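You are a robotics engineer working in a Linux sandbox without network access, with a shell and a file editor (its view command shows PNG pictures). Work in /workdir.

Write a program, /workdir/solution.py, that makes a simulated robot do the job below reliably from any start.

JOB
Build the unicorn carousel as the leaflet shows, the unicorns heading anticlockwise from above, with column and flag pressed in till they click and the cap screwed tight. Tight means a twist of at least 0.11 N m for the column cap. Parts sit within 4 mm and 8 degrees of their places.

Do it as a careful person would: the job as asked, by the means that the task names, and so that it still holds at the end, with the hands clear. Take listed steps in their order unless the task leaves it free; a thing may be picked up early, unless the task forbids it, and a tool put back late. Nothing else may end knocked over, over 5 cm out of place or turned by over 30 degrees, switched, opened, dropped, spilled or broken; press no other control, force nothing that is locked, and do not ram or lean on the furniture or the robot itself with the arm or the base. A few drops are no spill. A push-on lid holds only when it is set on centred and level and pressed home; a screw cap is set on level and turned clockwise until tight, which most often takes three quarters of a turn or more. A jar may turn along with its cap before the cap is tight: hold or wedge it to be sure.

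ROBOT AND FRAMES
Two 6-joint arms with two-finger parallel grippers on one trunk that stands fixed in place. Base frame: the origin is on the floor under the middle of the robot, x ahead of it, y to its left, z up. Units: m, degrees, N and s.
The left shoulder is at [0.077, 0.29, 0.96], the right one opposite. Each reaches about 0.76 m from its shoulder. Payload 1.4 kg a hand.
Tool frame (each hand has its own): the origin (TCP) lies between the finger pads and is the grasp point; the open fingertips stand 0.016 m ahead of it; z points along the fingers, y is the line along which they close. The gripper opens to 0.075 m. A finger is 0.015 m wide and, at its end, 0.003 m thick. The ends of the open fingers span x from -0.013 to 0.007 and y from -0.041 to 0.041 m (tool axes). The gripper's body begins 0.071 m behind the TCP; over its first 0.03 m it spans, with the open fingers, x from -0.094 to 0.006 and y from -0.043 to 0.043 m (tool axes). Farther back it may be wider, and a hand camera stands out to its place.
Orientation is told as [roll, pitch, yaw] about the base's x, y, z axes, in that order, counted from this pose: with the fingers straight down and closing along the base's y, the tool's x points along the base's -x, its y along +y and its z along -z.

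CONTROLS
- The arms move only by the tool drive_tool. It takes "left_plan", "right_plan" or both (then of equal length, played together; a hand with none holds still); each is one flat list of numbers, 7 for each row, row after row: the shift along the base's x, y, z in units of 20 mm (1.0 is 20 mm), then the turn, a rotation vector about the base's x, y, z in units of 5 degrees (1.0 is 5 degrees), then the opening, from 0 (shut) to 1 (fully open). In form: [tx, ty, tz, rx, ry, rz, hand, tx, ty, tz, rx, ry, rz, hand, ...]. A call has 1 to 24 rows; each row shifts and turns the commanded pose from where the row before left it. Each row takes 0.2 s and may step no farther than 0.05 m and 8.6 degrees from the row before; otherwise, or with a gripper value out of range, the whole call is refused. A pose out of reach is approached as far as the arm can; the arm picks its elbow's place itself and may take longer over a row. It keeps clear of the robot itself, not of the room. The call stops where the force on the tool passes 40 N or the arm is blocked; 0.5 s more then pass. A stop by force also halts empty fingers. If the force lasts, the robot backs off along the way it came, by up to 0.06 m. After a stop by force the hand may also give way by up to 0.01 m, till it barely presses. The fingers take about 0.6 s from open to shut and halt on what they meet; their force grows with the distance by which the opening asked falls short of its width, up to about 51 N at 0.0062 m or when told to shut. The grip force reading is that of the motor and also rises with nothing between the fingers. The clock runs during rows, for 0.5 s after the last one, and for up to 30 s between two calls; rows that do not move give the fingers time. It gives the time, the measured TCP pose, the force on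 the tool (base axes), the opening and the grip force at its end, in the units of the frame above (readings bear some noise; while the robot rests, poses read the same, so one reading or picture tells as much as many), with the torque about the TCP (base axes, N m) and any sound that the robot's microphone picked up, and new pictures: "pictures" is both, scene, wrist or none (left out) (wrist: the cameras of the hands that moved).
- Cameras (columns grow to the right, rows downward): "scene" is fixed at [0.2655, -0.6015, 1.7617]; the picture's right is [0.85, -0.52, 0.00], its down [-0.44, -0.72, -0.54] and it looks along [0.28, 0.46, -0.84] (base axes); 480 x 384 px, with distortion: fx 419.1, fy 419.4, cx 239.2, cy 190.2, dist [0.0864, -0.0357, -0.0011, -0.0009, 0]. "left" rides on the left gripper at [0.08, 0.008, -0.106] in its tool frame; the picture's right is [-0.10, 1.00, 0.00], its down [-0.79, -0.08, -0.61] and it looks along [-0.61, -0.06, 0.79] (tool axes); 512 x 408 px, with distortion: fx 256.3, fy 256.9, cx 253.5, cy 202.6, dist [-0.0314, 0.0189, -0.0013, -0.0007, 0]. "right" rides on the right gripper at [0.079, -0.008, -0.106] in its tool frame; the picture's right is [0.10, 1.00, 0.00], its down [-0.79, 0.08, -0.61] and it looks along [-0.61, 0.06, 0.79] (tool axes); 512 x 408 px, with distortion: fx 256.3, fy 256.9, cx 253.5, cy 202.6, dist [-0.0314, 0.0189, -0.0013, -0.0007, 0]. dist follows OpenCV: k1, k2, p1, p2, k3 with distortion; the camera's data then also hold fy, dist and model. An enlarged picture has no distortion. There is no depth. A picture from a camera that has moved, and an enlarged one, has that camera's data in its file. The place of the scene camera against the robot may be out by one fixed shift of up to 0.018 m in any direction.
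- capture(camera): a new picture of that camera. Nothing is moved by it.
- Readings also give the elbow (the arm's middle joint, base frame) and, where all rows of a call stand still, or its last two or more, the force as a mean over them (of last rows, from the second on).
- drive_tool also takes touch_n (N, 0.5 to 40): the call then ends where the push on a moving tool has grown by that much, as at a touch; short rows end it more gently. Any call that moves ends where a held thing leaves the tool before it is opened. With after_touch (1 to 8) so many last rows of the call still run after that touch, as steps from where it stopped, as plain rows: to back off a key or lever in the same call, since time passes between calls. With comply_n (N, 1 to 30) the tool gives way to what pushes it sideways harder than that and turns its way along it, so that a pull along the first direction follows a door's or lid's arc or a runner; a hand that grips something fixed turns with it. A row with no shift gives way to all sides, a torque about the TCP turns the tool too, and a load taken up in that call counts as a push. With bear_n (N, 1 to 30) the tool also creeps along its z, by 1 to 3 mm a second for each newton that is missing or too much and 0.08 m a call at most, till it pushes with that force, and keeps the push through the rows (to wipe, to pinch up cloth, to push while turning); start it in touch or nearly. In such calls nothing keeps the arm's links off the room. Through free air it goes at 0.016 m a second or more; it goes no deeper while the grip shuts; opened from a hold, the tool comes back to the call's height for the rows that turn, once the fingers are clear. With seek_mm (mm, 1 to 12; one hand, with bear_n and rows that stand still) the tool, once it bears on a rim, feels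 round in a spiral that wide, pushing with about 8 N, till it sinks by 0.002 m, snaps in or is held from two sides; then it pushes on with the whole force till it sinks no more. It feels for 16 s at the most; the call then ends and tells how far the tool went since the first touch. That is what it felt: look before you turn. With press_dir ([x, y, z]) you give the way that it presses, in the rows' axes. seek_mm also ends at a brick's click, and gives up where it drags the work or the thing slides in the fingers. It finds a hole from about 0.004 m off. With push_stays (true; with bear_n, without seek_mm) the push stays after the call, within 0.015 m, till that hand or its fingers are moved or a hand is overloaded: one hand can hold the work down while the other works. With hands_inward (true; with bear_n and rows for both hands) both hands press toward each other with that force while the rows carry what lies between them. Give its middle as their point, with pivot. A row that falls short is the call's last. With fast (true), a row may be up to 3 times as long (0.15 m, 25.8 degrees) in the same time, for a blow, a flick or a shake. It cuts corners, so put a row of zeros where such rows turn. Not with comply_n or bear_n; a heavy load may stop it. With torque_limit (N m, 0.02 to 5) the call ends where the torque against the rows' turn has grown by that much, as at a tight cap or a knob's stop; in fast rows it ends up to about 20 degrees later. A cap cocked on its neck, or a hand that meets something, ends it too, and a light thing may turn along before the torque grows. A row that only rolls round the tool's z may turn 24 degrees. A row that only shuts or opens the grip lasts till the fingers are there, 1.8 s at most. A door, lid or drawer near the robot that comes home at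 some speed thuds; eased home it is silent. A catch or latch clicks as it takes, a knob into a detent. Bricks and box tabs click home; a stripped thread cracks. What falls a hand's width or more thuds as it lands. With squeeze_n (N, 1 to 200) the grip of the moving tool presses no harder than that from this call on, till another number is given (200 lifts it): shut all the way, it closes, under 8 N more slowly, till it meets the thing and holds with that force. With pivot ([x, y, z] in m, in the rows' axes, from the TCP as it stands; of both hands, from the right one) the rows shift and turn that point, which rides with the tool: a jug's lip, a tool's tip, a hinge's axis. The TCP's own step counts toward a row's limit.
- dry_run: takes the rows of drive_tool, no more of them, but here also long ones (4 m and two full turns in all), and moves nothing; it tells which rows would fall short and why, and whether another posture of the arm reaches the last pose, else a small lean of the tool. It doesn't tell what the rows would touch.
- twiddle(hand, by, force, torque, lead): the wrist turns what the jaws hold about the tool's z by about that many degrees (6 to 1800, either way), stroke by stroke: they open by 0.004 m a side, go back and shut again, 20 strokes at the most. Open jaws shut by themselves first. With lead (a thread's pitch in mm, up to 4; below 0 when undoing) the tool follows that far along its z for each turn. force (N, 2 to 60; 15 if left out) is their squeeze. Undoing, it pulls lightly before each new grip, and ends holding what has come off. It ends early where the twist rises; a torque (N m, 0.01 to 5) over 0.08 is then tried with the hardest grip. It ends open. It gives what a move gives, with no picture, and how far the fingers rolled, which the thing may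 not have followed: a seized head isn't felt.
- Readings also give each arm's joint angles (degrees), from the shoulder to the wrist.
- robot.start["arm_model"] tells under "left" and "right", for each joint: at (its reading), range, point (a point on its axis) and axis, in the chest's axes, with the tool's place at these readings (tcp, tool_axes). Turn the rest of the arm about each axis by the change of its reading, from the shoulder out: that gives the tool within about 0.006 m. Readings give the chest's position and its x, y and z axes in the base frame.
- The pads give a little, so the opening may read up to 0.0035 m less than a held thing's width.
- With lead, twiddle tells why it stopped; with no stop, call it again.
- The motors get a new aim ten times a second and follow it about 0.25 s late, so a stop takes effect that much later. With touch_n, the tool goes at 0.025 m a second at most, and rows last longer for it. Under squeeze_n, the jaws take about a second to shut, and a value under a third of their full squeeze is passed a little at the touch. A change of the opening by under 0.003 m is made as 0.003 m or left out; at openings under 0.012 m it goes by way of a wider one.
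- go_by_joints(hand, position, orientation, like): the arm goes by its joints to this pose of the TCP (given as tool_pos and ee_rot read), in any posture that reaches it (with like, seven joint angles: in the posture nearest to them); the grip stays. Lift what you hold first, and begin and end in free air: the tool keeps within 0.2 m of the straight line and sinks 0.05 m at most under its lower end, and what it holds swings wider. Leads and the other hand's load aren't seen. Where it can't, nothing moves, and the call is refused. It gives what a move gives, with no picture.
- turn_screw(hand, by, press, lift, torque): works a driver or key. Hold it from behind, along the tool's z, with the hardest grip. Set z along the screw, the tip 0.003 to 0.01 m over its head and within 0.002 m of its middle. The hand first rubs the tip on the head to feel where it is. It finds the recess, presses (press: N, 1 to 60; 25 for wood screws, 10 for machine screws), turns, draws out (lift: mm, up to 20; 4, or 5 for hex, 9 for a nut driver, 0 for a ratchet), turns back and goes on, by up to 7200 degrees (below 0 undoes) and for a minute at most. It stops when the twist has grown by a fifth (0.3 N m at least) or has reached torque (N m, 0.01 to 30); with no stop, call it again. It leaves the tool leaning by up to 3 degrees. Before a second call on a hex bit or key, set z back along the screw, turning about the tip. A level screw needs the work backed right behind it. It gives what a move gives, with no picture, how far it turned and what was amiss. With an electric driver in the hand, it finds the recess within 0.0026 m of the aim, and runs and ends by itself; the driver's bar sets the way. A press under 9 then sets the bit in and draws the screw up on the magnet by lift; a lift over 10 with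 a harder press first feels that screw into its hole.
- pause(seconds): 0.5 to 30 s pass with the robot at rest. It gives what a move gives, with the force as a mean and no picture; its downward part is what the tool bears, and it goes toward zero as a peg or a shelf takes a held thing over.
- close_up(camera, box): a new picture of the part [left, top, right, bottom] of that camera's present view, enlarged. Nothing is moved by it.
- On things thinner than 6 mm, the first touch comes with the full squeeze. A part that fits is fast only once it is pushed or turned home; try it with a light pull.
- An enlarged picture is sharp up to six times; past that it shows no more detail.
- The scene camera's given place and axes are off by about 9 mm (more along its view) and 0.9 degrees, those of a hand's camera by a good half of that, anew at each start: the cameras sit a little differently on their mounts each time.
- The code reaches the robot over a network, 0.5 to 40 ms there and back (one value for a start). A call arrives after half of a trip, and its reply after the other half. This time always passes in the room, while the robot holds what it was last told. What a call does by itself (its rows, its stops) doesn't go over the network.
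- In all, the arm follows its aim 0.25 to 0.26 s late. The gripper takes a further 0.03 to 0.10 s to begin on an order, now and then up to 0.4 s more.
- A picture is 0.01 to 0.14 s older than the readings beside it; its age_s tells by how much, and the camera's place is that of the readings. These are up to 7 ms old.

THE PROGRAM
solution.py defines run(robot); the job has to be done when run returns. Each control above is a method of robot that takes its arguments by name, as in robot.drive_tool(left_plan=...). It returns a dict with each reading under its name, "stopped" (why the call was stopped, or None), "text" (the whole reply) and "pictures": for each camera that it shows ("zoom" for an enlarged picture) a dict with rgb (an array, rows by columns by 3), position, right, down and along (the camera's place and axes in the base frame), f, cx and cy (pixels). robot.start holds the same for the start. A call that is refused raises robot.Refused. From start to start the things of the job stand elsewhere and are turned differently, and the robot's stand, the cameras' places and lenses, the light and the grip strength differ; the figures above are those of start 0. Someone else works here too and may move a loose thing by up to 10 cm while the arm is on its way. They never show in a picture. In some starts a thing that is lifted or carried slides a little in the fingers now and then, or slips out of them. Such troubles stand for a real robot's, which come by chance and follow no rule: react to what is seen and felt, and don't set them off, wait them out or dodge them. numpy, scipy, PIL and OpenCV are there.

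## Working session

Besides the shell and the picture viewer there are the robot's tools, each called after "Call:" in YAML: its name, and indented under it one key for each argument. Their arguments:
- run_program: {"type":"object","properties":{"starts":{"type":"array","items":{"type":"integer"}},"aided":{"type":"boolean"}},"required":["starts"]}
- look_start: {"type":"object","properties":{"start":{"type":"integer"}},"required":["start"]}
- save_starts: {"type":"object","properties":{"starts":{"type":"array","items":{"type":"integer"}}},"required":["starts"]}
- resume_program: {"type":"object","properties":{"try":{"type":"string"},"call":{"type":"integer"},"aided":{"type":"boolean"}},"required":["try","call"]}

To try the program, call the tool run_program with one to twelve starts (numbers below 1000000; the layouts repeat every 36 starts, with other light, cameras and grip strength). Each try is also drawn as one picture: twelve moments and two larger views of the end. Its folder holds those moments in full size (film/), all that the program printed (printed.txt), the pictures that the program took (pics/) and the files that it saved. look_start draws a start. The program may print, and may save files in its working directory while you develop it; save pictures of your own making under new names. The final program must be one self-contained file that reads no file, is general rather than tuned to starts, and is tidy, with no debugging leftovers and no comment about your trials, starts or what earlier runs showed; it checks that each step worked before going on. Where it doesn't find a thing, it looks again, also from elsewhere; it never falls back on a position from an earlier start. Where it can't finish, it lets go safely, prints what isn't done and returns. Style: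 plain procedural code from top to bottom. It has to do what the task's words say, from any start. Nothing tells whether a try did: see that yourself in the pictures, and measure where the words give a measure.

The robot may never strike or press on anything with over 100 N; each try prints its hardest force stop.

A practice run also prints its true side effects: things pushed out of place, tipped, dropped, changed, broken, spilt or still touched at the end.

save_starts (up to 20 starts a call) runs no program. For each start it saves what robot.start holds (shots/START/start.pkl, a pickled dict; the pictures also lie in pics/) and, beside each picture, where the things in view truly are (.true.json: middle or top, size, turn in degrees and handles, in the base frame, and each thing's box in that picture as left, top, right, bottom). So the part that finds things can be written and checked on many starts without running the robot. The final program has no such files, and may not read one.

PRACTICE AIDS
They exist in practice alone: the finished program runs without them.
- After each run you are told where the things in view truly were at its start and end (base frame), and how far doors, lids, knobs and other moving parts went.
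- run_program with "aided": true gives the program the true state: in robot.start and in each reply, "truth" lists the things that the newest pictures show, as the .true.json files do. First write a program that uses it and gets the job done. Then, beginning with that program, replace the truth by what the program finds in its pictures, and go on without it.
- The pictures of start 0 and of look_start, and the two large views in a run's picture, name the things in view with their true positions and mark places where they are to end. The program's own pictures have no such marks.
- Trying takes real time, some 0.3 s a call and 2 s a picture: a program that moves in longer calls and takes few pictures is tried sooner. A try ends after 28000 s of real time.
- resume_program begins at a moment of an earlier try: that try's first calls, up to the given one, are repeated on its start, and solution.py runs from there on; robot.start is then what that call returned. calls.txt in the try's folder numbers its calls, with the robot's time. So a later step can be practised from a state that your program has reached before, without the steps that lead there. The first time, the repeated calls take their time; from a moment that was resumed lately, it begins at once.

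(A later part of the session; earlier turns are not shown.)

View /tmp/a.png

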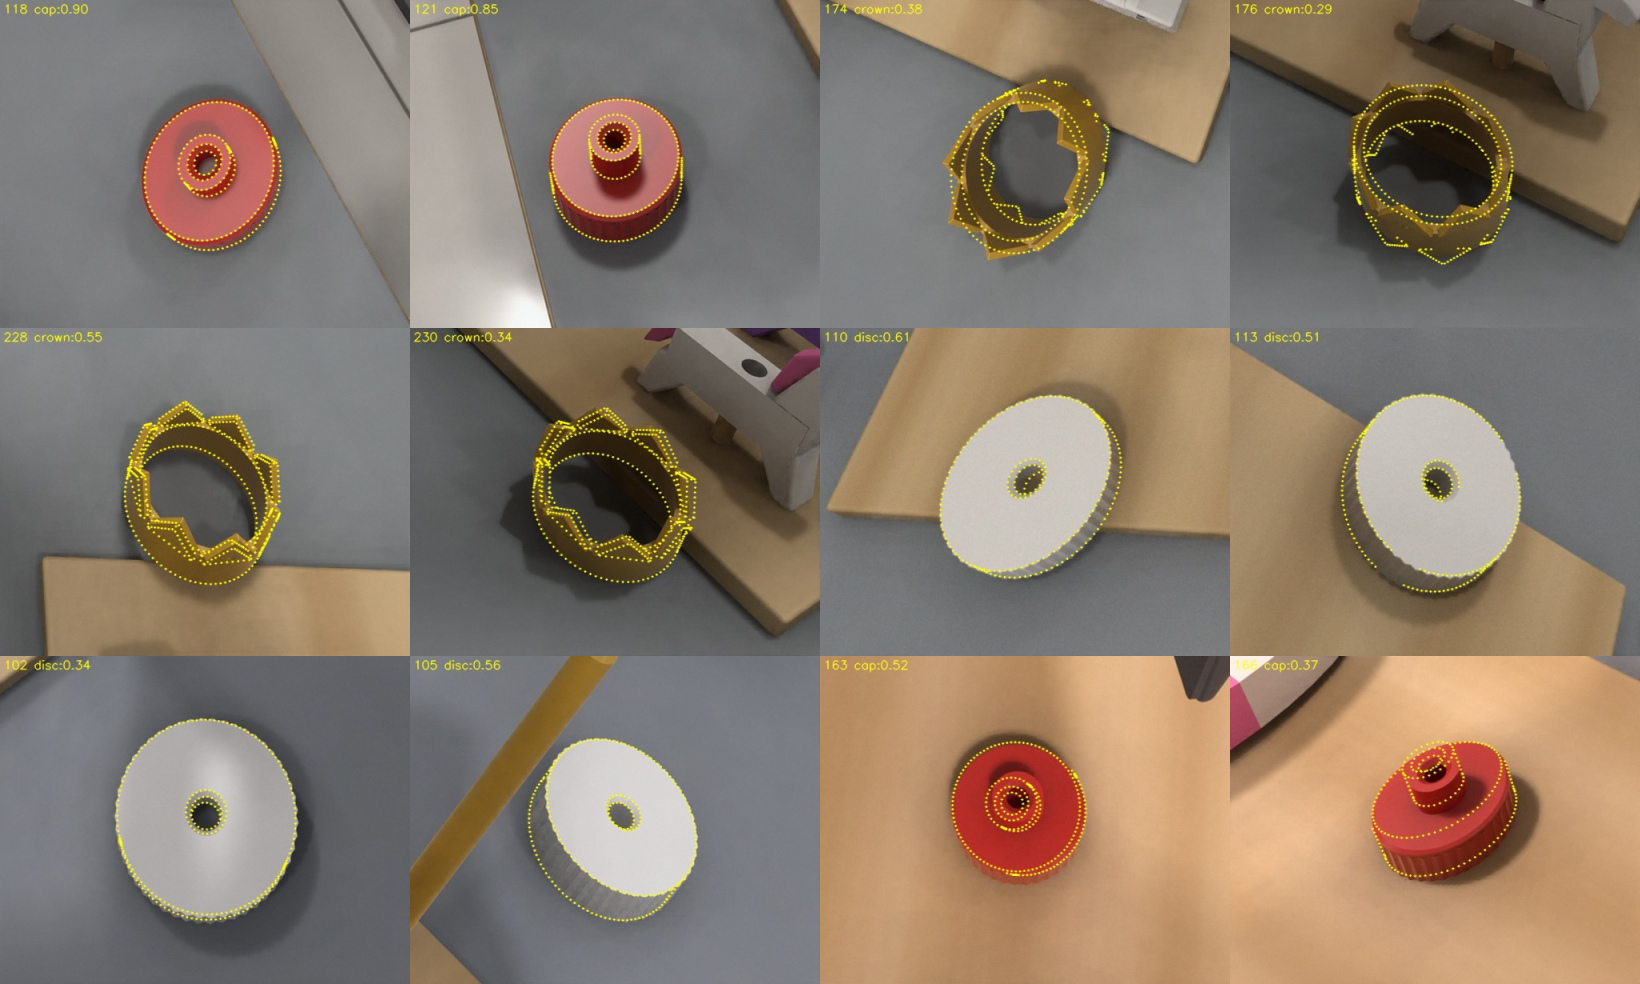

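```bash
cd /workdir; ls; wc -l src/*.py dev/*.py
```

```text
build.py
dev
mont.py
pics
py
runs
shots
solution.py
src
start0
   101 src/10_poses.py
   115 src/20_arm.py
   126 src/30_motion.py
   108 src/40_shapes.py
   117 src/45_parts.py
   139 src/50_room.py
   273 src/60_vision.py
   154 src/65_views.py
   286 src/70_search.py
     0 src/99_run.py
    29 dev/cal1.py
    14 dev/cal2.py
    40 dev/cal3.py
    31 dev/cal4.py
    49 dev/debug.py
   123 dev/fit.py
    10 dev/fits.py
    91 dev/kin.py
  1488 dev/lib.py
    25 dev/meas.py
    44 dev/pfit.py
    17 dev/plot.py
    14 dev/rect.py
    12 dev/show.py
    11 dev/sv.py
    31 dev/t_cal.py
    39 dev/t_parts.py
     6 dev/t_survey.py
  3493 total
```

```bash
cd /workdir; cat src/10_poses.py src/20_arm.py src/30_motion.py
```

```text
"""Build the unicorn carousel with two soft arms and their hand cameras.

The arms are first calibrated on the carousel's base. Every part is found by its colour and then
located by fitting its outline. Grasps and paths are sampled and checked against a model of the
table. While one hand brings a part to its place the other one watches, so that each fit is
aimed from two views. Poses are 4 x 4 matrices in the base frame; the tables of shapes are in mm.
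"""
import itertools

import cv2
import numpy as np
from numpy.linalg import inv, norm
from scipy.optimize import least_squares
from scipy.spatial.transform import Rotation

MM = 0.001
DEG = np.pi / 180
TABLE = 0.74
UP = np.array([0.0, 0.0, 1.0])
X, Y, Z = 0, 1, 2
RANDOM = np.random.default_rng(0)
WORLD = {"robot": None, "arms": [], "things": [], "sounds": ""}


class Trouble(Exception):
    """A step did not work out; it may be tried again."""


# ---------------------------------------------------------------------------------------- poses

def shift(x=0.0, y=0.0, z=0.0):
    """Translations; like the other pose functions it takes arrays, too."""
    offset = np.stack(np.broadcast_arrays(x, y, z), -1)
    pose = np.tile(np.eye(4), offset.shape[:-1] + (1, 1))
    pose[..., :3, 3] = offset
    return pose


def turn(axis, angle):
    pose = shift(np.zeros_like(angle))
    i, j = (axis + 1) % 3, (axis + 2) % 3
    pose[..., i, i] = pose[..., j, j] = np.cos(angle)
    pose[..., j, i] = np.sin(angle)
    pose[..., i, j] = -np.sin(angle)
    return pose


def twist(vector):
    """The pose for a translation and a rotation vector."""
    pose = shift(*vector[:3])
    pose[:3, :3] = Rotation.from_rotvec(vector[3:]).as_matrix()
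    return pose


def difference(pose, origin):
    """Translation and rotation vector from origin to pose, in the base frame's axes."""
    spin = pose[..., :3, :3] @ np.swapaxes(origin[..., :3, :3], -1, -2)
    return np.concatenate([pose[..., :3, 3] - origin[..., :3, 3],
                           Rotation.from_matrix(spin).as_rotvec()], -1)


def nudged(pose, step):
    """The pose moved by a step as difference() tells it."""
    moved = twist(step) @ pose
    moved[:3, 3] = pose[:3, 3] + step[:3]
    return moved


def carry(pose, points):
    return np.asarray(points) @ np.swapaxes(pose[..., :3, :3], -1, -2) + (
        pose[..., :3, 3] if np.ndim(points) == 1 else pose[..., None, :3, 3])


def unit(vectors):
    return vectors / (norm(vectors, axis=-1, keepdims=True) + 1e-12)


def standing(point, axis=UP, front=(1.0, 0.01, 0.02)):
    """The pose at point with its z along axis and its x as near to front as can be."""
    axis = unit(np.asarray(axis, float))
    side = unit(np.cross(axis, front))
    pose = shift(*point)
    pose[:3, :3] = np.c_[np.cross(side, axis), side, axis]
    return pose


def bearing(vector):
    return np.arctan2(vector[..., 1], vector[..., 0])


def wrapped(angle, period=2 * np.pi):
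    return (angle + period / 2) % period - period / 2


def lean(pose, axis=UP):
    return np.arccos(np.clip(pose[..., :3, 2] @ axis, -1, 1))


def hand_pose(heading, tilt):
    """Fingers down, then tipped forward along the heading; the camera is on the near side."""
    return turn(Z, heading) @ turn(Y, np.pi - tilt)
# ------------------------------------------------------------------------------------ arm model

JOINT_AXES = (Z, Y, Y, Y, X, Z)
JOINT_STEPS = [shift(*step) for step in [
    (0, 0, 0), (0.02, 0, 0), (0, 0, 0.264), (-0.06, 0, 0.245), (0, 0, 0.074), (0, 0, 0)]]
TOOL_STEP = np.array([0.044, 0.0, 0.1663])
LOWEST = np.array([-143, -80, 26, -83, -83, -113]) * DEG
HIGHEST = np.array([143, 112, 165, 83, 83, 113]) * DEG
LINK_MASSES = [(1, 1.4, (0, 0, 0.13)), (2, 1.0, (-0.05, 0, 0.12)), (3, 0.45, (0, 0, 0.05)),
               (4, 0.35, (0, 0, 0.02)), (5, 0.65, (0, 0, 0.07))]
STIFFNESS = np.array([80, 80, 80, 20, 10, 10])                      # N m per radian
FRICTION = np.array([0.35, 1.1, 0.7, 0.75, 0.5, 0.55]) * DEG        # lag behind the command
SCATTER = np.array([0.08, 0.1, 0.14, 0.15, 0.15, 0.08]) * DEG       # of where a joint stops
SAG = np.array([0, 0.05, 0, 0.35, 0.9, 0]) * DEG                    # per N m, unseen by the motors
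PLAY = np.array([0.16, 0.05, 0.03, 0.04, 0.08, 0.07]) * DEG
JAW = 0.075


def link_frames(root, joints):
    """The frames of the six links and of the tool."""
    frames = [root]
    for i, axis in enumerate(JOINT_AXES):
        frames.append(frames[-1] @ JOINT_STEPS[i] @ turn(axis, joints[..., i]))
    return np.stack(frames[1:] + [frames[-1] @ shift(*TOOL_STEP)], -3)


def tool_pose(root, joints):
    return link_frames(root, joints)[..., 6, :, :]


def solve_joints(root, tool):
    """Joint angles for tool poses; NaN where they are out of reach."""
    wrist = inv(root) @ tool @ shift(*-TOOL_STEP)
    swing = bearing(wrist[..., :3, 3])
    flat = turn(Z, -swing) @ wrist
    pitch = wrapped(np.arctan2(flat[..., 0, 2], flat[..., 2, 2]) - np.pi / 2) + np.pi / 2
    out = flat[..., 0, 3] - 0.02 - 0.074 * np.sin(pitch)
    high = flat[..., 2, 3] - 0.074 * np.cos(pitch)
    upper, fore = 0.264, np.hypot(0.06, 0.245)
    cosine = (out ** 2 + high ** 2 - upper ** 2 - fore ** 2) / (2 * upper * fore)
    bend = np.arccos(np.where(abs(cosine) <= 1, cosine, np.nan))
    shoulder = np.arctan2(out, high) - np.arctan2(fore * np.sin(bend), upper + fore * cosine)
    elbow = bend + np.arctan2(0.06, 0.245)
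    return np.stack([swing, shoulder, elbow, pitch - shoulder - elbow,
                     np.arcsin(np.clip(-flat[..., 1, 2], -1, 1)),
                     np.arctan2(flat[..., 1, 0], flat[..., 1, 1])], -1)


def leeway(joints):
    """How far the joints are from the ends of their ranges; negative if out of reach."""
    return np.nan_to_num(np.minimum(joints - LOWEST, HIGHEST - joints), nan=-1).min(-1)


def jacobian(frames, point):
    """How a point that rides on the tool shifts and turns with each joint."""
    axes = np.stack([frames[..., i, :3, axis] for i, axis in enumerate(JOINT_AXES)], -2)
    shifts = np.cross(axes, point[..., None, :] - frames[..., :6, :3, 3])
    return np.swapaxes(np.concatenate([shifts, axes], -1), -1, -2)


def weight_torques(joints):
    frames = link_frames(np.eye(4), joints)
    return sum(-9.81 * mass * jacobian(frames, carry(frames[..., link, :, :], centre))[..., 2, :]
               * (np.arange(6) <= link) for link, mass, centre in LINK_MASSES)


def bent(arm, joints):
    """By how much the links stand off from what the motors read."""
    return arm["offset"] + arm["sag"] * weight_torques(joints)


def posture(arm):
    return arm["read"] + bent(arm, arm["read"]) - arm["play"] * arm["slack"]


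def tool_now(arm):
    return tool_pose(arm["root"], posture(arm))


def other(arm):
    return next(one for one in WORLD["arms"] if one is not arm)


def read_tool(reply, side):
    pose = shift(*reply[side + "_tool_pos"])
    pose[:3, :3] = Rotation.from_euler("xyz", reply[side + "_ee_rot"], degrees=True).as_matrix()
    return pose @ turn(Y, np.pi)


def read_joints(arm, reply):
    """The motors' angles, refined by the tool pose, which is told with more digits."""
    told, flip = np.array(reply[arm["side"] + "_joint angles"]), -arm["sign"]
    joints = np.array([flip * told[0], told[1], told[3], told[4],
                       flip * (told[5] - 90), flip * told[6]]) * DEG
    frames = link_frames(arm["stand"], joints)
    scale = np.repeat([0.1 * MM, 0.1 * DEG, 0.1 * DEG, 0.1 * DEG], 3)
    matrix = np.r_[jacobian(frames, frames[6, :3, 3]), np.eye(6)] / scale[:, None]
    error = np.r_[difference(read_tool(reply, arm["side"]), frames[6]), np.zeros(6)] / scale
    return joints + np.linalg.lstsq(matrix, error, rcond=None)[0]


def new_arm(side, sign, start):
    picture = start["pictures"][side]
    camera = standing(picture["position"], picture["along"], picture["right"])
    mount = inv(read_tool(start, side)) @ camera
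    stand = shift(0.06, 0.3 * sign, 0.96)
    arm = {"side": side, "sign": sign, "stand": stand, "root": stand, "mount": mount,
           "given mount": mount, "offset": np.zeros(6), "sag": SAG, "play": PLAY,
           "slack": np.zeros(6), "lag": np.array([-FRICTION, FRICTION]), "opening": JAW,
           "width": JAW, "held": None, "grip": np.eye(4), "grey": np.full(3, 125, np.float32),
           "lens": {key: picture[key] for key in ("f", "cx", "cy")},
           "size": np.array(picture["rgb"].shape[1::-1])}
    arm["read"] = read_joints(arm, start)
    arm["command"] = arm["read"].copy()
    return arm
# --------------------------------------------------------------------------------------- motion

def take_readings(reply):
    for arm in WORLD["arms"]:
        joints = read_joints(arm, reply)
        arm["slack"] = np.clip(arm["slack"] + (joints - arm["read"]) / arm["play"], -1, 1)
        arm["read"] = joints
        arm["width"] = reply[arm["side"] + "_grip_width"]
        arm["wrench"] = np.r_[reply[arm["side"] + "_force"], reply[arm["side"] + "_moment"]]
        if arm["held"]:
            arm["held"]["pose"] = tool_now(arm) @ arm["grip"]
    WORLD["reply"] = reply  #D


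def drive(arm, commands, **options):
    """Send joint commands, a row or more for each, and give the wrist time to come to rest."""
    joints = [arm["command"]]
    for command in list(commands) + [commands[-1]] * 2:
        step = difference(*tool_pose(arm["stand"], np.array([command, joints[-1]])))
        count = int(max(norm(step[:3]) / 0.04, norm(step[3:]) / (7 * DEG),
                        abs(command - joints[-1]).max() / (9 * DEG))) + 1
        joints.extend(np.linspace(joints[-1], command, count + 1)[1:])
    poses = tool_pose(arm["stand"], np.array(joints))
    steps = difference(poses[1:], poses[:-1]) / np.repeat([0.02, 5 * DEG], 3)
    rows = np.c_[steps, np.full(len(steps), arm["opening"] / JAW)]
    for first in range(0, len(rows), 24):
        plan = rows[first:first + 24]
        reply = WORLD["robot"].drive_tool(**{arm["side"] + "_plan": plan.ravel().tolist()},
                                          **options)
        arm["command"] = joints[first + len(plan)]
        take_readings(reply)
        trace(arm, plan, reply)  #D
        if reply["stopped"]:
            arm["command"] = arm["read"].copy()
            raise Trouble(f"the {arm['side']} arm was stopped: {reply['stopped']}")


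def lag_for(arm, way):
    """How far the command has to lead joints that move this way (+1 or -1), or rest (0)."""
    return arm["lag"].mean(0) + way * (arm["lag"][1] - arm["lag"][0]) / 2


def command_for(arm, joints, way):
    return joints - bent(arm, joints) + arm["play"] * way + lag_for(arm, way)


def learn_lag(arm, way):
    """Update the lags of the joints that have just come to rest after moving this way."""
    error = np.clip(arm["command"] - arm["read"] - lag_for(arm, way), -DEG, DEG) * abs(way)
    arm["lag"] += error * np.array([0.35 - 0.15 * way, 0.35 + 0.15 * way])


def follow(arm, path, pace=0.035, learn=True):
    """Move through the postures of a path, gently at both ends; pace is the longest row."""
    path = np.vstack([posture(arm), path])
    hops = difference(*[tool_pose(arm["root"], ends) for ends in (path[1:], path[:-1])])
    lengths = np.maximum(norm(hops[:, :3], axis=1), 0.3 * abs(np.diff(path, axis=0)).max(1))
    marks = np.r_[0, np.cumsum(lengths + 1e-9)]
    count = int(marks[-1] / pace) + 3
    speed = np.minimum(np.minimum(np.arange(count) + 0.8, np.arange(count)[::-1] + 0.4), 2)
    where = np.cumsum(speed) / speed.sum() * marks[-1]
    rows = np.stack([np.interp(where, marks, column) for column in path.T], 1)
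    anchor, way, commands = path[0], np.zeros(6), []
    for row in rows:
        moving = abs(row - anchor) > 0.25 * DEG
        way = np.where(moving, np.sign(row - anchor), way)
        anchor = np.where(moving, row, anchor)
        commands.append(command_for(arm, row, way))
    drive(arm, commands)
    if learn:
        learn_lag(arm, way * (way * (path[-1] - rows[len(rows) // 2]) > 0.7 * DEG))


def line(arm, start, end):
    """The postures along a straight line between two tool poses."""
    step = difference(end, start)
    count = int(max(norm(step[:3]) / 0.01, norm(step[3:]) / (4 * DEG))) + 2
    poses = np.array([nudged(start, step * part) for part in np.linspace(0, 1, count)])
    joints = solve_joints(arm["root"], poses)
    if leeway(joints).min() < -3.5 * DEG:
        raise Trouble("a straight move is out of reach")
    return joints


def glide(arm, goal, pace=0.012, learn=True):
    follow(arm, line(arm, tool_now(arm), goal)[1:], pace, learn)


def settle(arm, goal, point, tolerance, tries=8):
    """Bring a point that rides on the tool precisely to where the goal pose puts it.

    Sticking joints cannot make small steps and stop with some scatter. So as few joints as
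    will do are moved, each from a little way off, until the readings are within the tolerance
    (three shifts and three turns in the base frame's axes).
    """
    for _ in range(tries):
        joints = posture(arm)
        frames = link_frames(arm["root"], joints)
        here = frames[6] @ shift(*point)
        error = difference(goal @ shift(*point), here) / tolerance
        if abs(error).max() < 1:
            return
        effect = jacobian(frames, here[:3, 3])
        scaled = effect / np.asarray(tolerance)[:, None]
        options = []
        for chosen in np.array(list(itertools.product((0, 1), repeat=6))[1:]):
            part = scaled * chosen
            change = np.linalg.solve(part.T @ part + np.eye(6) / (4 * DEG) ** 2, part.T @ error)
            cost = norm(error - part @ change) ** 2 + norm(part * SCATTER) ** 2
            options.append((cost, change, chosen))
        _, change, chosen = min(options, key=lambda option: option[0])
        short = abs(change) < 0.6 * DEG
        rising = short & (abs(effect[2]) > 0.1)
        way = np.where(rising, -np.sign(effect[2]), np.sign(change)) * chosen
        end = command_for(arm, joints + change, way)
        start = np.where(short, command_for(arm, joints + change - way * 0.7 * DEG, -way),
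                         command_for(arm, joints, way))
        start = np.where(chosen, start, end)
        drive(arm, [start] * (1 + short[chosen > 0].any())
              + [start + (end - start) * part for part in (0.45, 0.75, 0.92, 1)])
        learn_lag(arm, way)


def set_jaws(arm, opening, **options):
    arm["opening"] = float(np.clip(opening, 0, JAW))
    drive(arm, [arm["command"]], **options)
```

```bash
cd /workdir; cat src/40_shapes.py src/45_parts.py src/50_room.py
```

```text
# --------------------------------------------------------------------------------------- shapes

def lathe(profile, at=(0, 0), hides=True):
    """A turned surface. Rows are r, z and, with a 0, that no edge shows there; up the outside."""
    rows = np.array([(*row, 1)[:3] for row in profile], float)
    points, centres = rows[:, :2] * MM, np.tile(np.array(at) * MM, (len(rows), 1))
    normals = unit(np.diff(points, axis=0)[:, ::-1] * [1, -1])
    outward = unit(np.r_[normals[:1], normals[1:] + normals[:-1], normals[-1:]])
    return {"faces": list(np.c_[centres[1:], points[:-1], points[1:]]) if hides else [],
            "rims": list(np.c_[centres, points, outward][(rows[:, 2] > 0) & (rows[:, 0] > 0)])}


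def prism(corners, half, pose=np.eye(4), parts=("lines", "blocks")):
    """A plate with its corners (x, z) anticlockwise; it has edges and, if convex, hides things."""
    flat = np.array(corners, float)
    front, back = [carry(pose, np.insert(flat, 1, y, axis=1) * MM) for y in (-half, half)]
    ahead = np.roll(front, -1, axis=0)
    across = unit(back[0] - front[0])
    normals = np.r_[unit(np.cross(across, ahead - front)), [-across, across]]
    levels = np.sum(normals * np.r_[front, front[:1], back[:1]], axis=1)
    lines = np.r_[np.c_[front, ahead], np.c_[back, np.roll(back, -1, axis=0)], np.c_[front, back]]
    made = {"lines": list(lines), "blocks": [np.c_[normals, levels]]}
    return {part: made[part] for part in parts}


def rod(radius, low, high, at=(0, 0)):
    """A cylinder to keep clear of: middle, half sizes of its core, and radius."""
    return {"solids": [np.array([*at, (low + high) / 2, 0, 0, (high - low) / 2, radius]) * MM]}


def box(low, high):
    """A box to keep clear of."""
    low, high = np.array(low), np.array(high)
    return {"solids": [np.r_[(low + high) / 2, (high - low) / 2, 0] * MM]}


def plank(low, high):
    """A box that also has an outline."""
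    corners = [(low[0], low[2]), (high[0], low[2]), (high[0], high[2]), (low[0], high[2])]
    middle = shift(y=(low[1] + high[1]) / 2 * MM)
    return {**prism(corners, (high[1] - low[1]) / 2, middle), **box(low, high)}


def circle(radius, height, count=12):
    angles = np.arange(count) * 2 * np.pi / count
    return np.c_[radius * np.cos(angles), radius * np.sin(angles), np.full(count, height)]


def square(half, height):
    points = circle(1, 0, 32)
    return points * half / abs(points).max(1, keepdims=True) + [0, 0, height]


def lattice(*axes):
    return np.array(list(itertools.product(*axes)), float)


def balls(start, end, radius):
    """A row of spheres that stands for something that is moved."""
    count = int(np.ceil(norm(np.subtract(end, start)) / (1.4 * radius))) + 1
    return {"balls": list(np.c_[np.linspace(start, end, count), np.full(count, radius)] * MM)}


def hoop(span, height, radius):
    centres = circle(span, height, int(5 * span / radius) + 1)
    return {"balls": list(np.insert(centres, 3, radius, axis=1) * MM)}


def painted(colour, *points):
    """Points that show this colour from wherever they are seen."""
    return {"paint": [(colour, np.vstack(points) * MM)]}


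def corners_of(solid):
    """Points that span a box or a cylinder."""
    if solid[6]:
        return solid[:3] + np.r_[circle(solid[6], -solid[5], 16), circle(solid[6], solid[5], 16)]
    return solid[:3] + solid[3:6] * lattice(*[(-1, 1)] * 3)


def joined(*pieces, **more):
    shape = {key: [row for piece in pieces for row in piece.get(key, [])]
             for key in ("faces", "rims", "lines", "blocks", "solids", "balls", "paint")}
    shape["balls"] = np.reshape(shape["balls"], (-1, 4))
    if shape["solids"]:
        corners = np.vstack([corners_of(solid) for solid in shape["solids"]])
        middle = (corners.min(0) + corners.max(0)) / 2
        shape.update(corners=corners, middle=middle, radius=norm(corners - middle, axis=1).max(),
                     height=corners[:, 2].max())
    return {**shape, **more}


def new_thing(kind, pose):
    thing = {"kind": kind, "shape": SHAPES[kind], "pose": pose, "placed": False, "sure": False}
    WORLD["things"].append(thing)
    return thing


def middle_of(thing):
    return carry(thing["pose"], thing["shape"]["middle"])


def things_of(*kinds):
    return [thing for thing in WORLD["things"] if thing["kind"] in kinds]


def all_but(*things):
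    return [thing for thing in WORLD["things"] if not any(thing is one for one in things)]
HOLES = [(56, 0), (0, 56), (-56, 0), (0, -56)]
RACK_HOLES = [(-61, y) for y in (-75, -25, 25, 75)]
UNICORN_PEGS = [(-95, y) for y in (-50, 0, 50, 100)]
BOARD = 8.5
COAT = np.r_[lattice((-16, -5, 6, 17), (-3, 3), (18, 29)), [(-23, 0, 4), (22, 0, 4), (27, 0, 42)]]
HAIR = [(-26, 0, 25), (-28, 0, 18), (9, 0, 44), (12, 0, 50)]
SLAB = plank((-140, -135, 0), (140, 135, BOARD))


def straw_shape(length, colour):
    return joined(
        lathe([(3.3, 1), (4.4, 0), (5.9, 0), (5.9, length), (4.4, length), (3.3, length - 1),
               (3.3, 1, 0)]),
        rod(6, 0, length), balls((0, 0, 6), (0, 0, length - 6), 6.5),
        painted(colour, *[circle(4, z, 4) for z in np.linspace(2, length - 2, 4)]), rests=(0, 90))


def unicorn_shape(*paints):
    blocks = [[(-21, 13.5), (21, 13.5), (21, 32), (-21, 32)],
              [(-27, 0), (-22.3, 0), (-11, 16.5), (-22.9, 20)],
              [(20.1, 0), (25.4, 0), (20.3, 21), (10.7, 16)],
              [(10.3, 31), (22.4, 31), (22.3, 44), (20.5, 50.5), (12.6, 51.3)],
              [(18.5, 41.4), (30.1, 37.4), (32.6, 40.9), (20.7, 50.6)]]
    return joined(
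        prism([(-27, 0), (-22.3, 0), (-13, 13.5), (12.2, 13.5), (20.1, 0), (25.4, 0), (20.3, 21),
               (22.4, 31), (22.3, 40.1), (30.1, 37.4), (32.6, 40.9), (20.7, 50.6), (12.6, 51.3),
               (10.3, 32), (-21, 32), (-21, 21), (-22.9, 20)], 5.85, parts=["lines"]),
        *[prism(corners, 5.85, parts=["blocks"]) for corners in blocks],
        prism([(6.4, 31.8), (9.5, 32), (16.1, 51.1), (13.5, 54.3), (7.1, 45.3)], 2.5),
        prism([(-30.8, 14.2), (-26.9, 12.6), (-21.1, 23.1), (-21.1, 31.3), (-28, 28.5)], 2.8),
        lathe([(4, 32, 0), (3.2, 32)], hides=False),
        box((-31, -6, 0), (25, 6, 32)), box((6, -6, 32), (33, 6, 60)),
        balls((-25, 0, 23), (16, 0, 23), 8), balls((-22, 0, 6), (-22, 0, 6), 7),
        balls((21, 0, 6), (21, 0, 6), 7), balls((15, 0, 40), (25, 0, 48), 9),
        *paints, rests=(0, 90, -90))


SHAPES = {
    "base": joined(
        lathe([(0, 0), (62, 0), (62, 17.6), (58, 21.7), (3.9, 21.7), (3.9, 44.6), (2.7, 46),
               (0, 46)]),
        rod(62, 0, 22), rod(4, 22, 46), painted("purple", circle(58, 4), circle(55, 20)),
        rests=[0], level=True),
    "disc": joined(
        lathe([(4.2, 1.4), (5.6, 0), (24.7, 0), (24.7, 10), (5.6, 10), (4.2, 8.6), (4.2, 1.4, 0)]),
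        rod(25, 0, 10), hoop(20, 5, 5.5), painted("white", circle(22, 10), circle(13, 10, 6)),
        surround=circle(40, 0), rests=[0]),
    "deck": joined(
        lathe([(4.3, 0, 0), (75, 0), (75, 15), (25.5, 15), (25.5, 31), (23.45, 31), (22.25, 29.8),
               (22.25, 15, 0), (4.3, 15), (4.3, 0, 0)]),
        *[lathe([(4, 15, 0), (3.1, 15)], hole, hides=False) for hole in HOLES],
        rod(75, 0, 15), rod(25.5, 15, 31), hoop(67.5, 7.5, 8), hoop(40, 7.5, 8),
        painted("teal", circle(72, 3), circle(72, 13)), rests=[0]),
    "column": joined(
        lathe([(0, 0), (21, 0, 0), (22.1, 3.9), (22.1, 108.8), (17.7, 121, 0), (13.5, 128, 0),
               (16.7, 129.6), (12.9, 130, 0), (12.9, 159), (0, 159)]),
        rod(22.2, 0, 115), rod(18, 115, 131), rod(13.5, 131, 159),
        balls((0, 0, 22), (0, 0, 105), 23), hoop(17, 5, 5), balls((0, 0, 130), (0, 0, 146), 15),
        painted("pink", *[circle(19, z, 8) for z in (7, 40, 73, 106)]),
        rests=(0, 90), yaws=(0, 180)),
    "pole": joined(
        lathe([(0, 0), (2, 0), (3, 1, 0), (3, 123), (2, 124), (0, 124)]), rod(3, 0, 124),
        balls((0, 0, 3), (0, 0, 121), 3.5), painted("gold", lattice([0], [0], range(22, 124, 9))),
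        rests=[90]),
    "short straw": straw_shape(19.4, "orange"),
    "long straw": straw_shape(40, "blue"),
    "purple unicorn": unicorn_shape(painted("purple", COAT)),
    "white unicorn": unicorn_shape(painted("pink", HAIR), painted("white", COAT)),
    "canopy": joined(
        lathe([(80, 0), (80, 17.7), (23.5, 44), (16.3, 45.8), (16.3, 56), (13.8, 56), (13.8, 44, 0)]),
        rod(80, 0, 22), rod(68, 22, 28), rod(55, 28, 34), rod(42, 34, 40), rod(29, 40, 45),
        rod(16.3, 45, 56), hoop(72, 9, 9), hoop(45, 24, 9),
        painted("pink", circle(76, 15, 15), circle(50, 30, 9)), rests=(0, 180)),
    "cap": joined(
        lathe([(13.5, 0), (16.1, 0), (16.1, 12.1, 0), (15.3, 12.9), (5.95, 12.9), (5.95, 22.8),
               (3.9, 22.8), (2.57, 21.5), (2.57, 10, 0)]),
        rod(16.1, 0, 13), rod(6, 13, 23), hoop(10, 6.5, 6.5), balls((0, 0, 17), (0, 0, 17), 7),
        painted("red", circle(14, 2, 8), circle(14, 11, 8), circle(4, 21, 4)),
        rests=(0, 90, 150), yaws=(0, 180)),
    "crown": joined(
        lathe([(17, 1.2), (18.2, 0, 0), (19.55, 0), (19.55, 15, 0), (17, 15), (17, 1.2, 0)]),
        *[prism([(-6.7, 15), (6.7, 15), (0, 24.7)], 1, turn(Z, 45 * DEG * k) @ shift(y=18.3 * MM))
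          for k in range(8)],
        rod(19.6, 0, 25), hoop(13, 7, 7), hoop(13, 18, 7),
        painted("gold", circle(18, 3), circle(18, 13)),
        rests=(0, 90, 180), yaws=(0, 11, 22, 34, 180)),
    "flag": joined(
        lathe([(0, 0), (1.4, 0), (2.5, 1, 0), (2.5, 16, 0), (3.9, 16), (6, 18), (6, 28.2),
               (3.9, 30.1), (2.5, 30.1, 0), (2.5, 58), (0, 58)]),
        prism([(2, 38.1), (33.9, 47.2), (2, 56.1)], 0.7),
        rod(2.5, 0, 58), rod(6, 16, 30), box((2, -1, 38), (18, 1, 56)), box((18, -1, 43), (34, 1, 52)),
        balls((0, 0, 3), (0, 0, 55), 3), balls((0, 0, 23), (0, 0, 23), 7),
        balls((8, 0, 47), (29, 0, 47), 4),
        painted("blue", circle(4, 19, 4), circle(4, 27, 4),
                [(6, 0, 42), (6, 0, 52), (12, 0, 47), (19, 0, 47), (26, 0, 47)]),
        painted("wood", lattice([0], [0], (3, 8, 13, 34, 45, 55))), rests=(95, -95)),
    "board": joined(
        SLAB, painted("wood", square(128, BOARD)), surround=square(152, 0),
        rests=[0], yaws=(0, 90), level=True),
    "pole board": joined(
        SLAB, plank((-74, -90, BOARD), (-48, 90, 26.7)),
        *[rod(3, BOARD, 17, (-111, y)) for _, y in RACK_HOLES],
        painted("gold", [(x, y, z) for x, y in RACK_HOLES for z in (35, 60, 85, 110)]), level=True),
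    "unicorn board": joined(
        SLAB, plank((-68, -113, BOARD), (-42, -87, 20)),
        *[rod(3, BOARD, 30, peg) for peg in UNICORN_PEGS],
        painted("purple", [(x + along, y, 34) for x, y in UNICORN_PEGS for along in (-15, 0, 15)]),
        level=True),
    "leaflet": joined(
        plank((-210, -1, 0), (210, 1, 305)),
        painted("white", lattice(range(-200, 201, 50), [0], (8, 100, 190, 298))),
        surround=lattice(range(-200, 201, 50), [-15], [-10]), rests=[-30], level=True),
    "room": joined(box((-200, -490, 0), (160, 490, 893)), rod(45, 893, 975, (60, 300)),
                   rod(45, 893, 975, (60, -300)), box((-200, 790, 0), (1200, 900, 1600)),
                   box((-200, -900, 0), (1200, -790, 1600))),
    "unknown": joined(box((160, -900, 700), (1200, 900, 880)), box((680, -330, 700), (1200, 330, 1020))),
}
# ------------------------------------------------------------------------------------ clearance

FAR = 0.04
FINGER = joined(*[balls((front, half, z), (back, half, z), radius) for z, front, back, half, radius
                  in [(13.5, 4.5, -4.5, 1.5, 2.5), (8, 4, -10, 2, 3), (1, 3, -17, 2.5, 4),
                      (-8, 2, -26, 3.5, 5), (-19, 1, -37, 5.5, 6.5), (-31, -1, -49, 8, 9),
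                      (-45, -3, -64, 10, 11), (-60, -4, -84, 12, 13)]],
                balls((3, 9, -26), (3, 22, -63), 5.5))["balls"]
PALM = joined(balls((-6, -38, -73), (-6, 38, -73), 14),
              *[balls((-14, y, -85), (-76, y, -82), 17) for y in (-31, 0, 31)],
              balls((-44, 0, -110), (-44, 0, -180), 31), balls((-5, 0, -113), (60, 0, -115), 10),
              balls((87, 0, -115), (87, 0, -115), 24))["balls"]
IN_VIEW = 2 * len(FINGER) + 17
LINK_BALLS = [(3, joined(balls((0, 0, 0), (0, 0, 0), 42), balls((-70, 0, 74), (-50, 0, 74), 38))),
              (2, joined(balls((-60, 0, 60), (-60, 0, 220), 38))),
              (1, joined(balls((0, 0, 110), (0, 0, 264), 48)))]
ARM_SOLIDS = [(6, joined(box((-96, -62, -98), (8, 62, -30)), box((-50, -48, -30), (8, 48, 17)),
                         rod(31, -200, -95, (-44, 0)), box((-20, -8, -122), (70, 8, -106)),
                         rod(24, -135, -95, (87, 0)))),
              (3, joined(box((-100, -35, -38), (38, 35, 108)))),
              (2, joined(box((-95, -36, -40), (30, 36, 80)), rod(36, 60, 245, (-60, 0)))),
              (1, joined(rod(45, -40, 300)))]


def hand_balls(opening):
    """Spheres (x, y, z, radius) that fill the hand; the camera's come last."""
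    finger = FINGER + [0, opening / 2, 0, 0]
    return np.r_[finger, finger * [1, -1, 1, 1], PALM]


def arm_balls(arm, joints, opening):
    frames = link_frames(arm["root"], joints)
    groups = [(6, hand_balls(opening))] + [(link, shape["balls"]) for link, shape in LINK_BALLS]
    return np.concatenate([moved_balls(frames[..., link, :, :], rows) for link, rows in groups], -2)


def moved_balls(pose, rows):
    centres = carry(pose, rows[:, :3])
    return np.concatenate([centres, np.broadcast_to(rows[:, 3:], centres.shape[:-1] + (1,))], -1)


def arm_things(arm, joints=None):
    """The arm as obstacles for the other one."""
    frames = link_frames(arm["root"], posture(arm) if joints is None else joints)
    return [{"shape": shape, "pose": frames[link], "berth": 0.02} for link, shape in ARM_SOLIDS]


def gaps(spheres, obstacles):
    """The least distance, up to FAR, from each set of spheres to the table and the obstacles."""
    flat = spheres.reshape(-1, 4)
    order = np.argsort(flat[:, 2] - flat[:, 3])
    centres, radii = flat[order, :3], flat[order, 3]
    lows = centres[:, 2] - radii
    least = np.minimum(lows - TABLE, FAR)
    for thing in obstacles:
        pose, shape, berth = thing["pose"], thing["shape"], thing.get("berth", 0)
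        middle, span = middle_of(thing), shape["radius"] + berth + FAR
        count = np.searchsorted(lows, middle[2] + span)
        apart = centres[:count] - middle
        near = np.flatnonzero(np.einsum("ij,ij->i", apart, apart) < (span + radii[:count]) ** 2)
        if not len(near):
            continue
        local = (centres[near] - pose[:3, 3]) @ pose[:3, :3]
        for solid in shape["solids"]:
            x, y, z = (abs(local - solid[:3]) - solid[3:6]).T
            side = (np.hypot(np.maximum(x, 0), np.maximum(y, 0))
                    + np.minimum(np.maximum(x, y), 0) - solid[6])
            distance = (np.hypot(np.maximum(side, 0), np.maximum(z, 0))
                        + np.minimum(np.maximum(side, z), 0))
            least[near] = np.minimum(least[near], distance - radii[near] - berth)
    result = np.empty(len(flat))
    result[order] = least
    return result.reshape(spheres.shape[:-1]).min(-1)


def own_gap(arm, joints):
    """The distance from the hand's body to the same arm's upper arm."""
    frames = link_frames(arm["root"], joints)
    x, y, z = np.moveaxis(carry(inv(frames[:, 1]) @ frames[:, 6], PALM[:, :3]), -1, 0)
    return (np.sqrt(x * x + y * y + (z - np.clip(z, 0, 0.264)) ** 2) - PALM[:, 3]).min(-1) - 0.05


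def room(arm, joints, obstacles=None):
    """The clearance of the arm, and of what it holds, at these postures."""
    if obstacles is None:
        obstacles = all_but(arm["held"]) + arm_things(other(arm))
    spheres = arm_balls(arm, joints, arm["width"])
    if arm["held"]:
        load = moved_balls(tool_pose(arm["root"], joints) @ arm["grip"],
                           arm["held"]["shape"]["balls"])
        spheres = np.concatenate([spheres, load], -2)
    return np.minimum(gaps(spheres, obstacles), own_gap(arm, joints))


def free_way(arm, start, end, margins):
    """Whether the straight way between two postures is clear; near its ends less room will do."""
    distance = 0.45 * abs(end - start).max()
    part = np.linspace(0, 1, int(distance / 0.012) + 2)
    needed = np.minimum.reduce([margins[0] + 0.12 * distance * part, np.full(len(part), 0.022),
                                margins[1] + 0.12 * distance * (1 - part)])
    return bool((room(arm, start + part[:, None] * (end - start)) > needed).all())


def find_way(arm, goal):
    """A clear path to a posture, by way of up to two others, or None."""
    start = posture(arm)
    first, last = np.minimum(room(arm, np.array([start, goal])) - 2 * MM, 0.022)
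    if free_way(arm, start, goal, (first, last)):
        return [goal]
    for spread in (12, 25, 45):
        part = RANDOM.uniform(0, 1, (150, 1))
        stops = start + part * (goal - start) + RANDOM.normal(0, spread * DEG, (150, 6))
        for end, rows in ((start, stops[:30]), (goal, stops[30:60])):
            rise = shift(*RANDOM.uniform((-0.08, -0.04, 0), (0.03, 0.04, 0.16), (30, 3)).T)
            rows[:] = solve_joints(arm["root"], rise @ tool_pose(arm["root"], end))
        stops = stops[leeway(stops) > 0]
        stops = stops[room(arm, stops) > 0.028]
        outward, onward = norm(stops - start, axis=1), norm(stops - goal, axis=1)
        starts, ends = [], []
        for i in np.argsort(outward + onward)[:45]:
            leaves = free_way(arm, start, stops[i], (first, 1))
            arrives = free_way(arm, stops[i], goal, (1, last))
            if leaves and arrives:
                return [stops[i], goal]
            starts += [i] * leaves
            ends += [i] * arrives
        pairs = sorted(itertools.product(starts, ends), key=lambda pair: outward[pair[0]]
                       + norm(stops[pair[0]] - stops[pair[1]]) + onward[pair[1]])
        for i, j in pairs[:30]:
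            if free_way(arm, stops[i], stops[j], (1, 1)):
                return [stops[i], stops[j], goal]
    return None


def travel(arm, goal):
    path = find_way(arm, goal)
    if path is None:
        raise Trouble(f"no clear way for the {arm['side']} arm")
    follow(arm, path)
```

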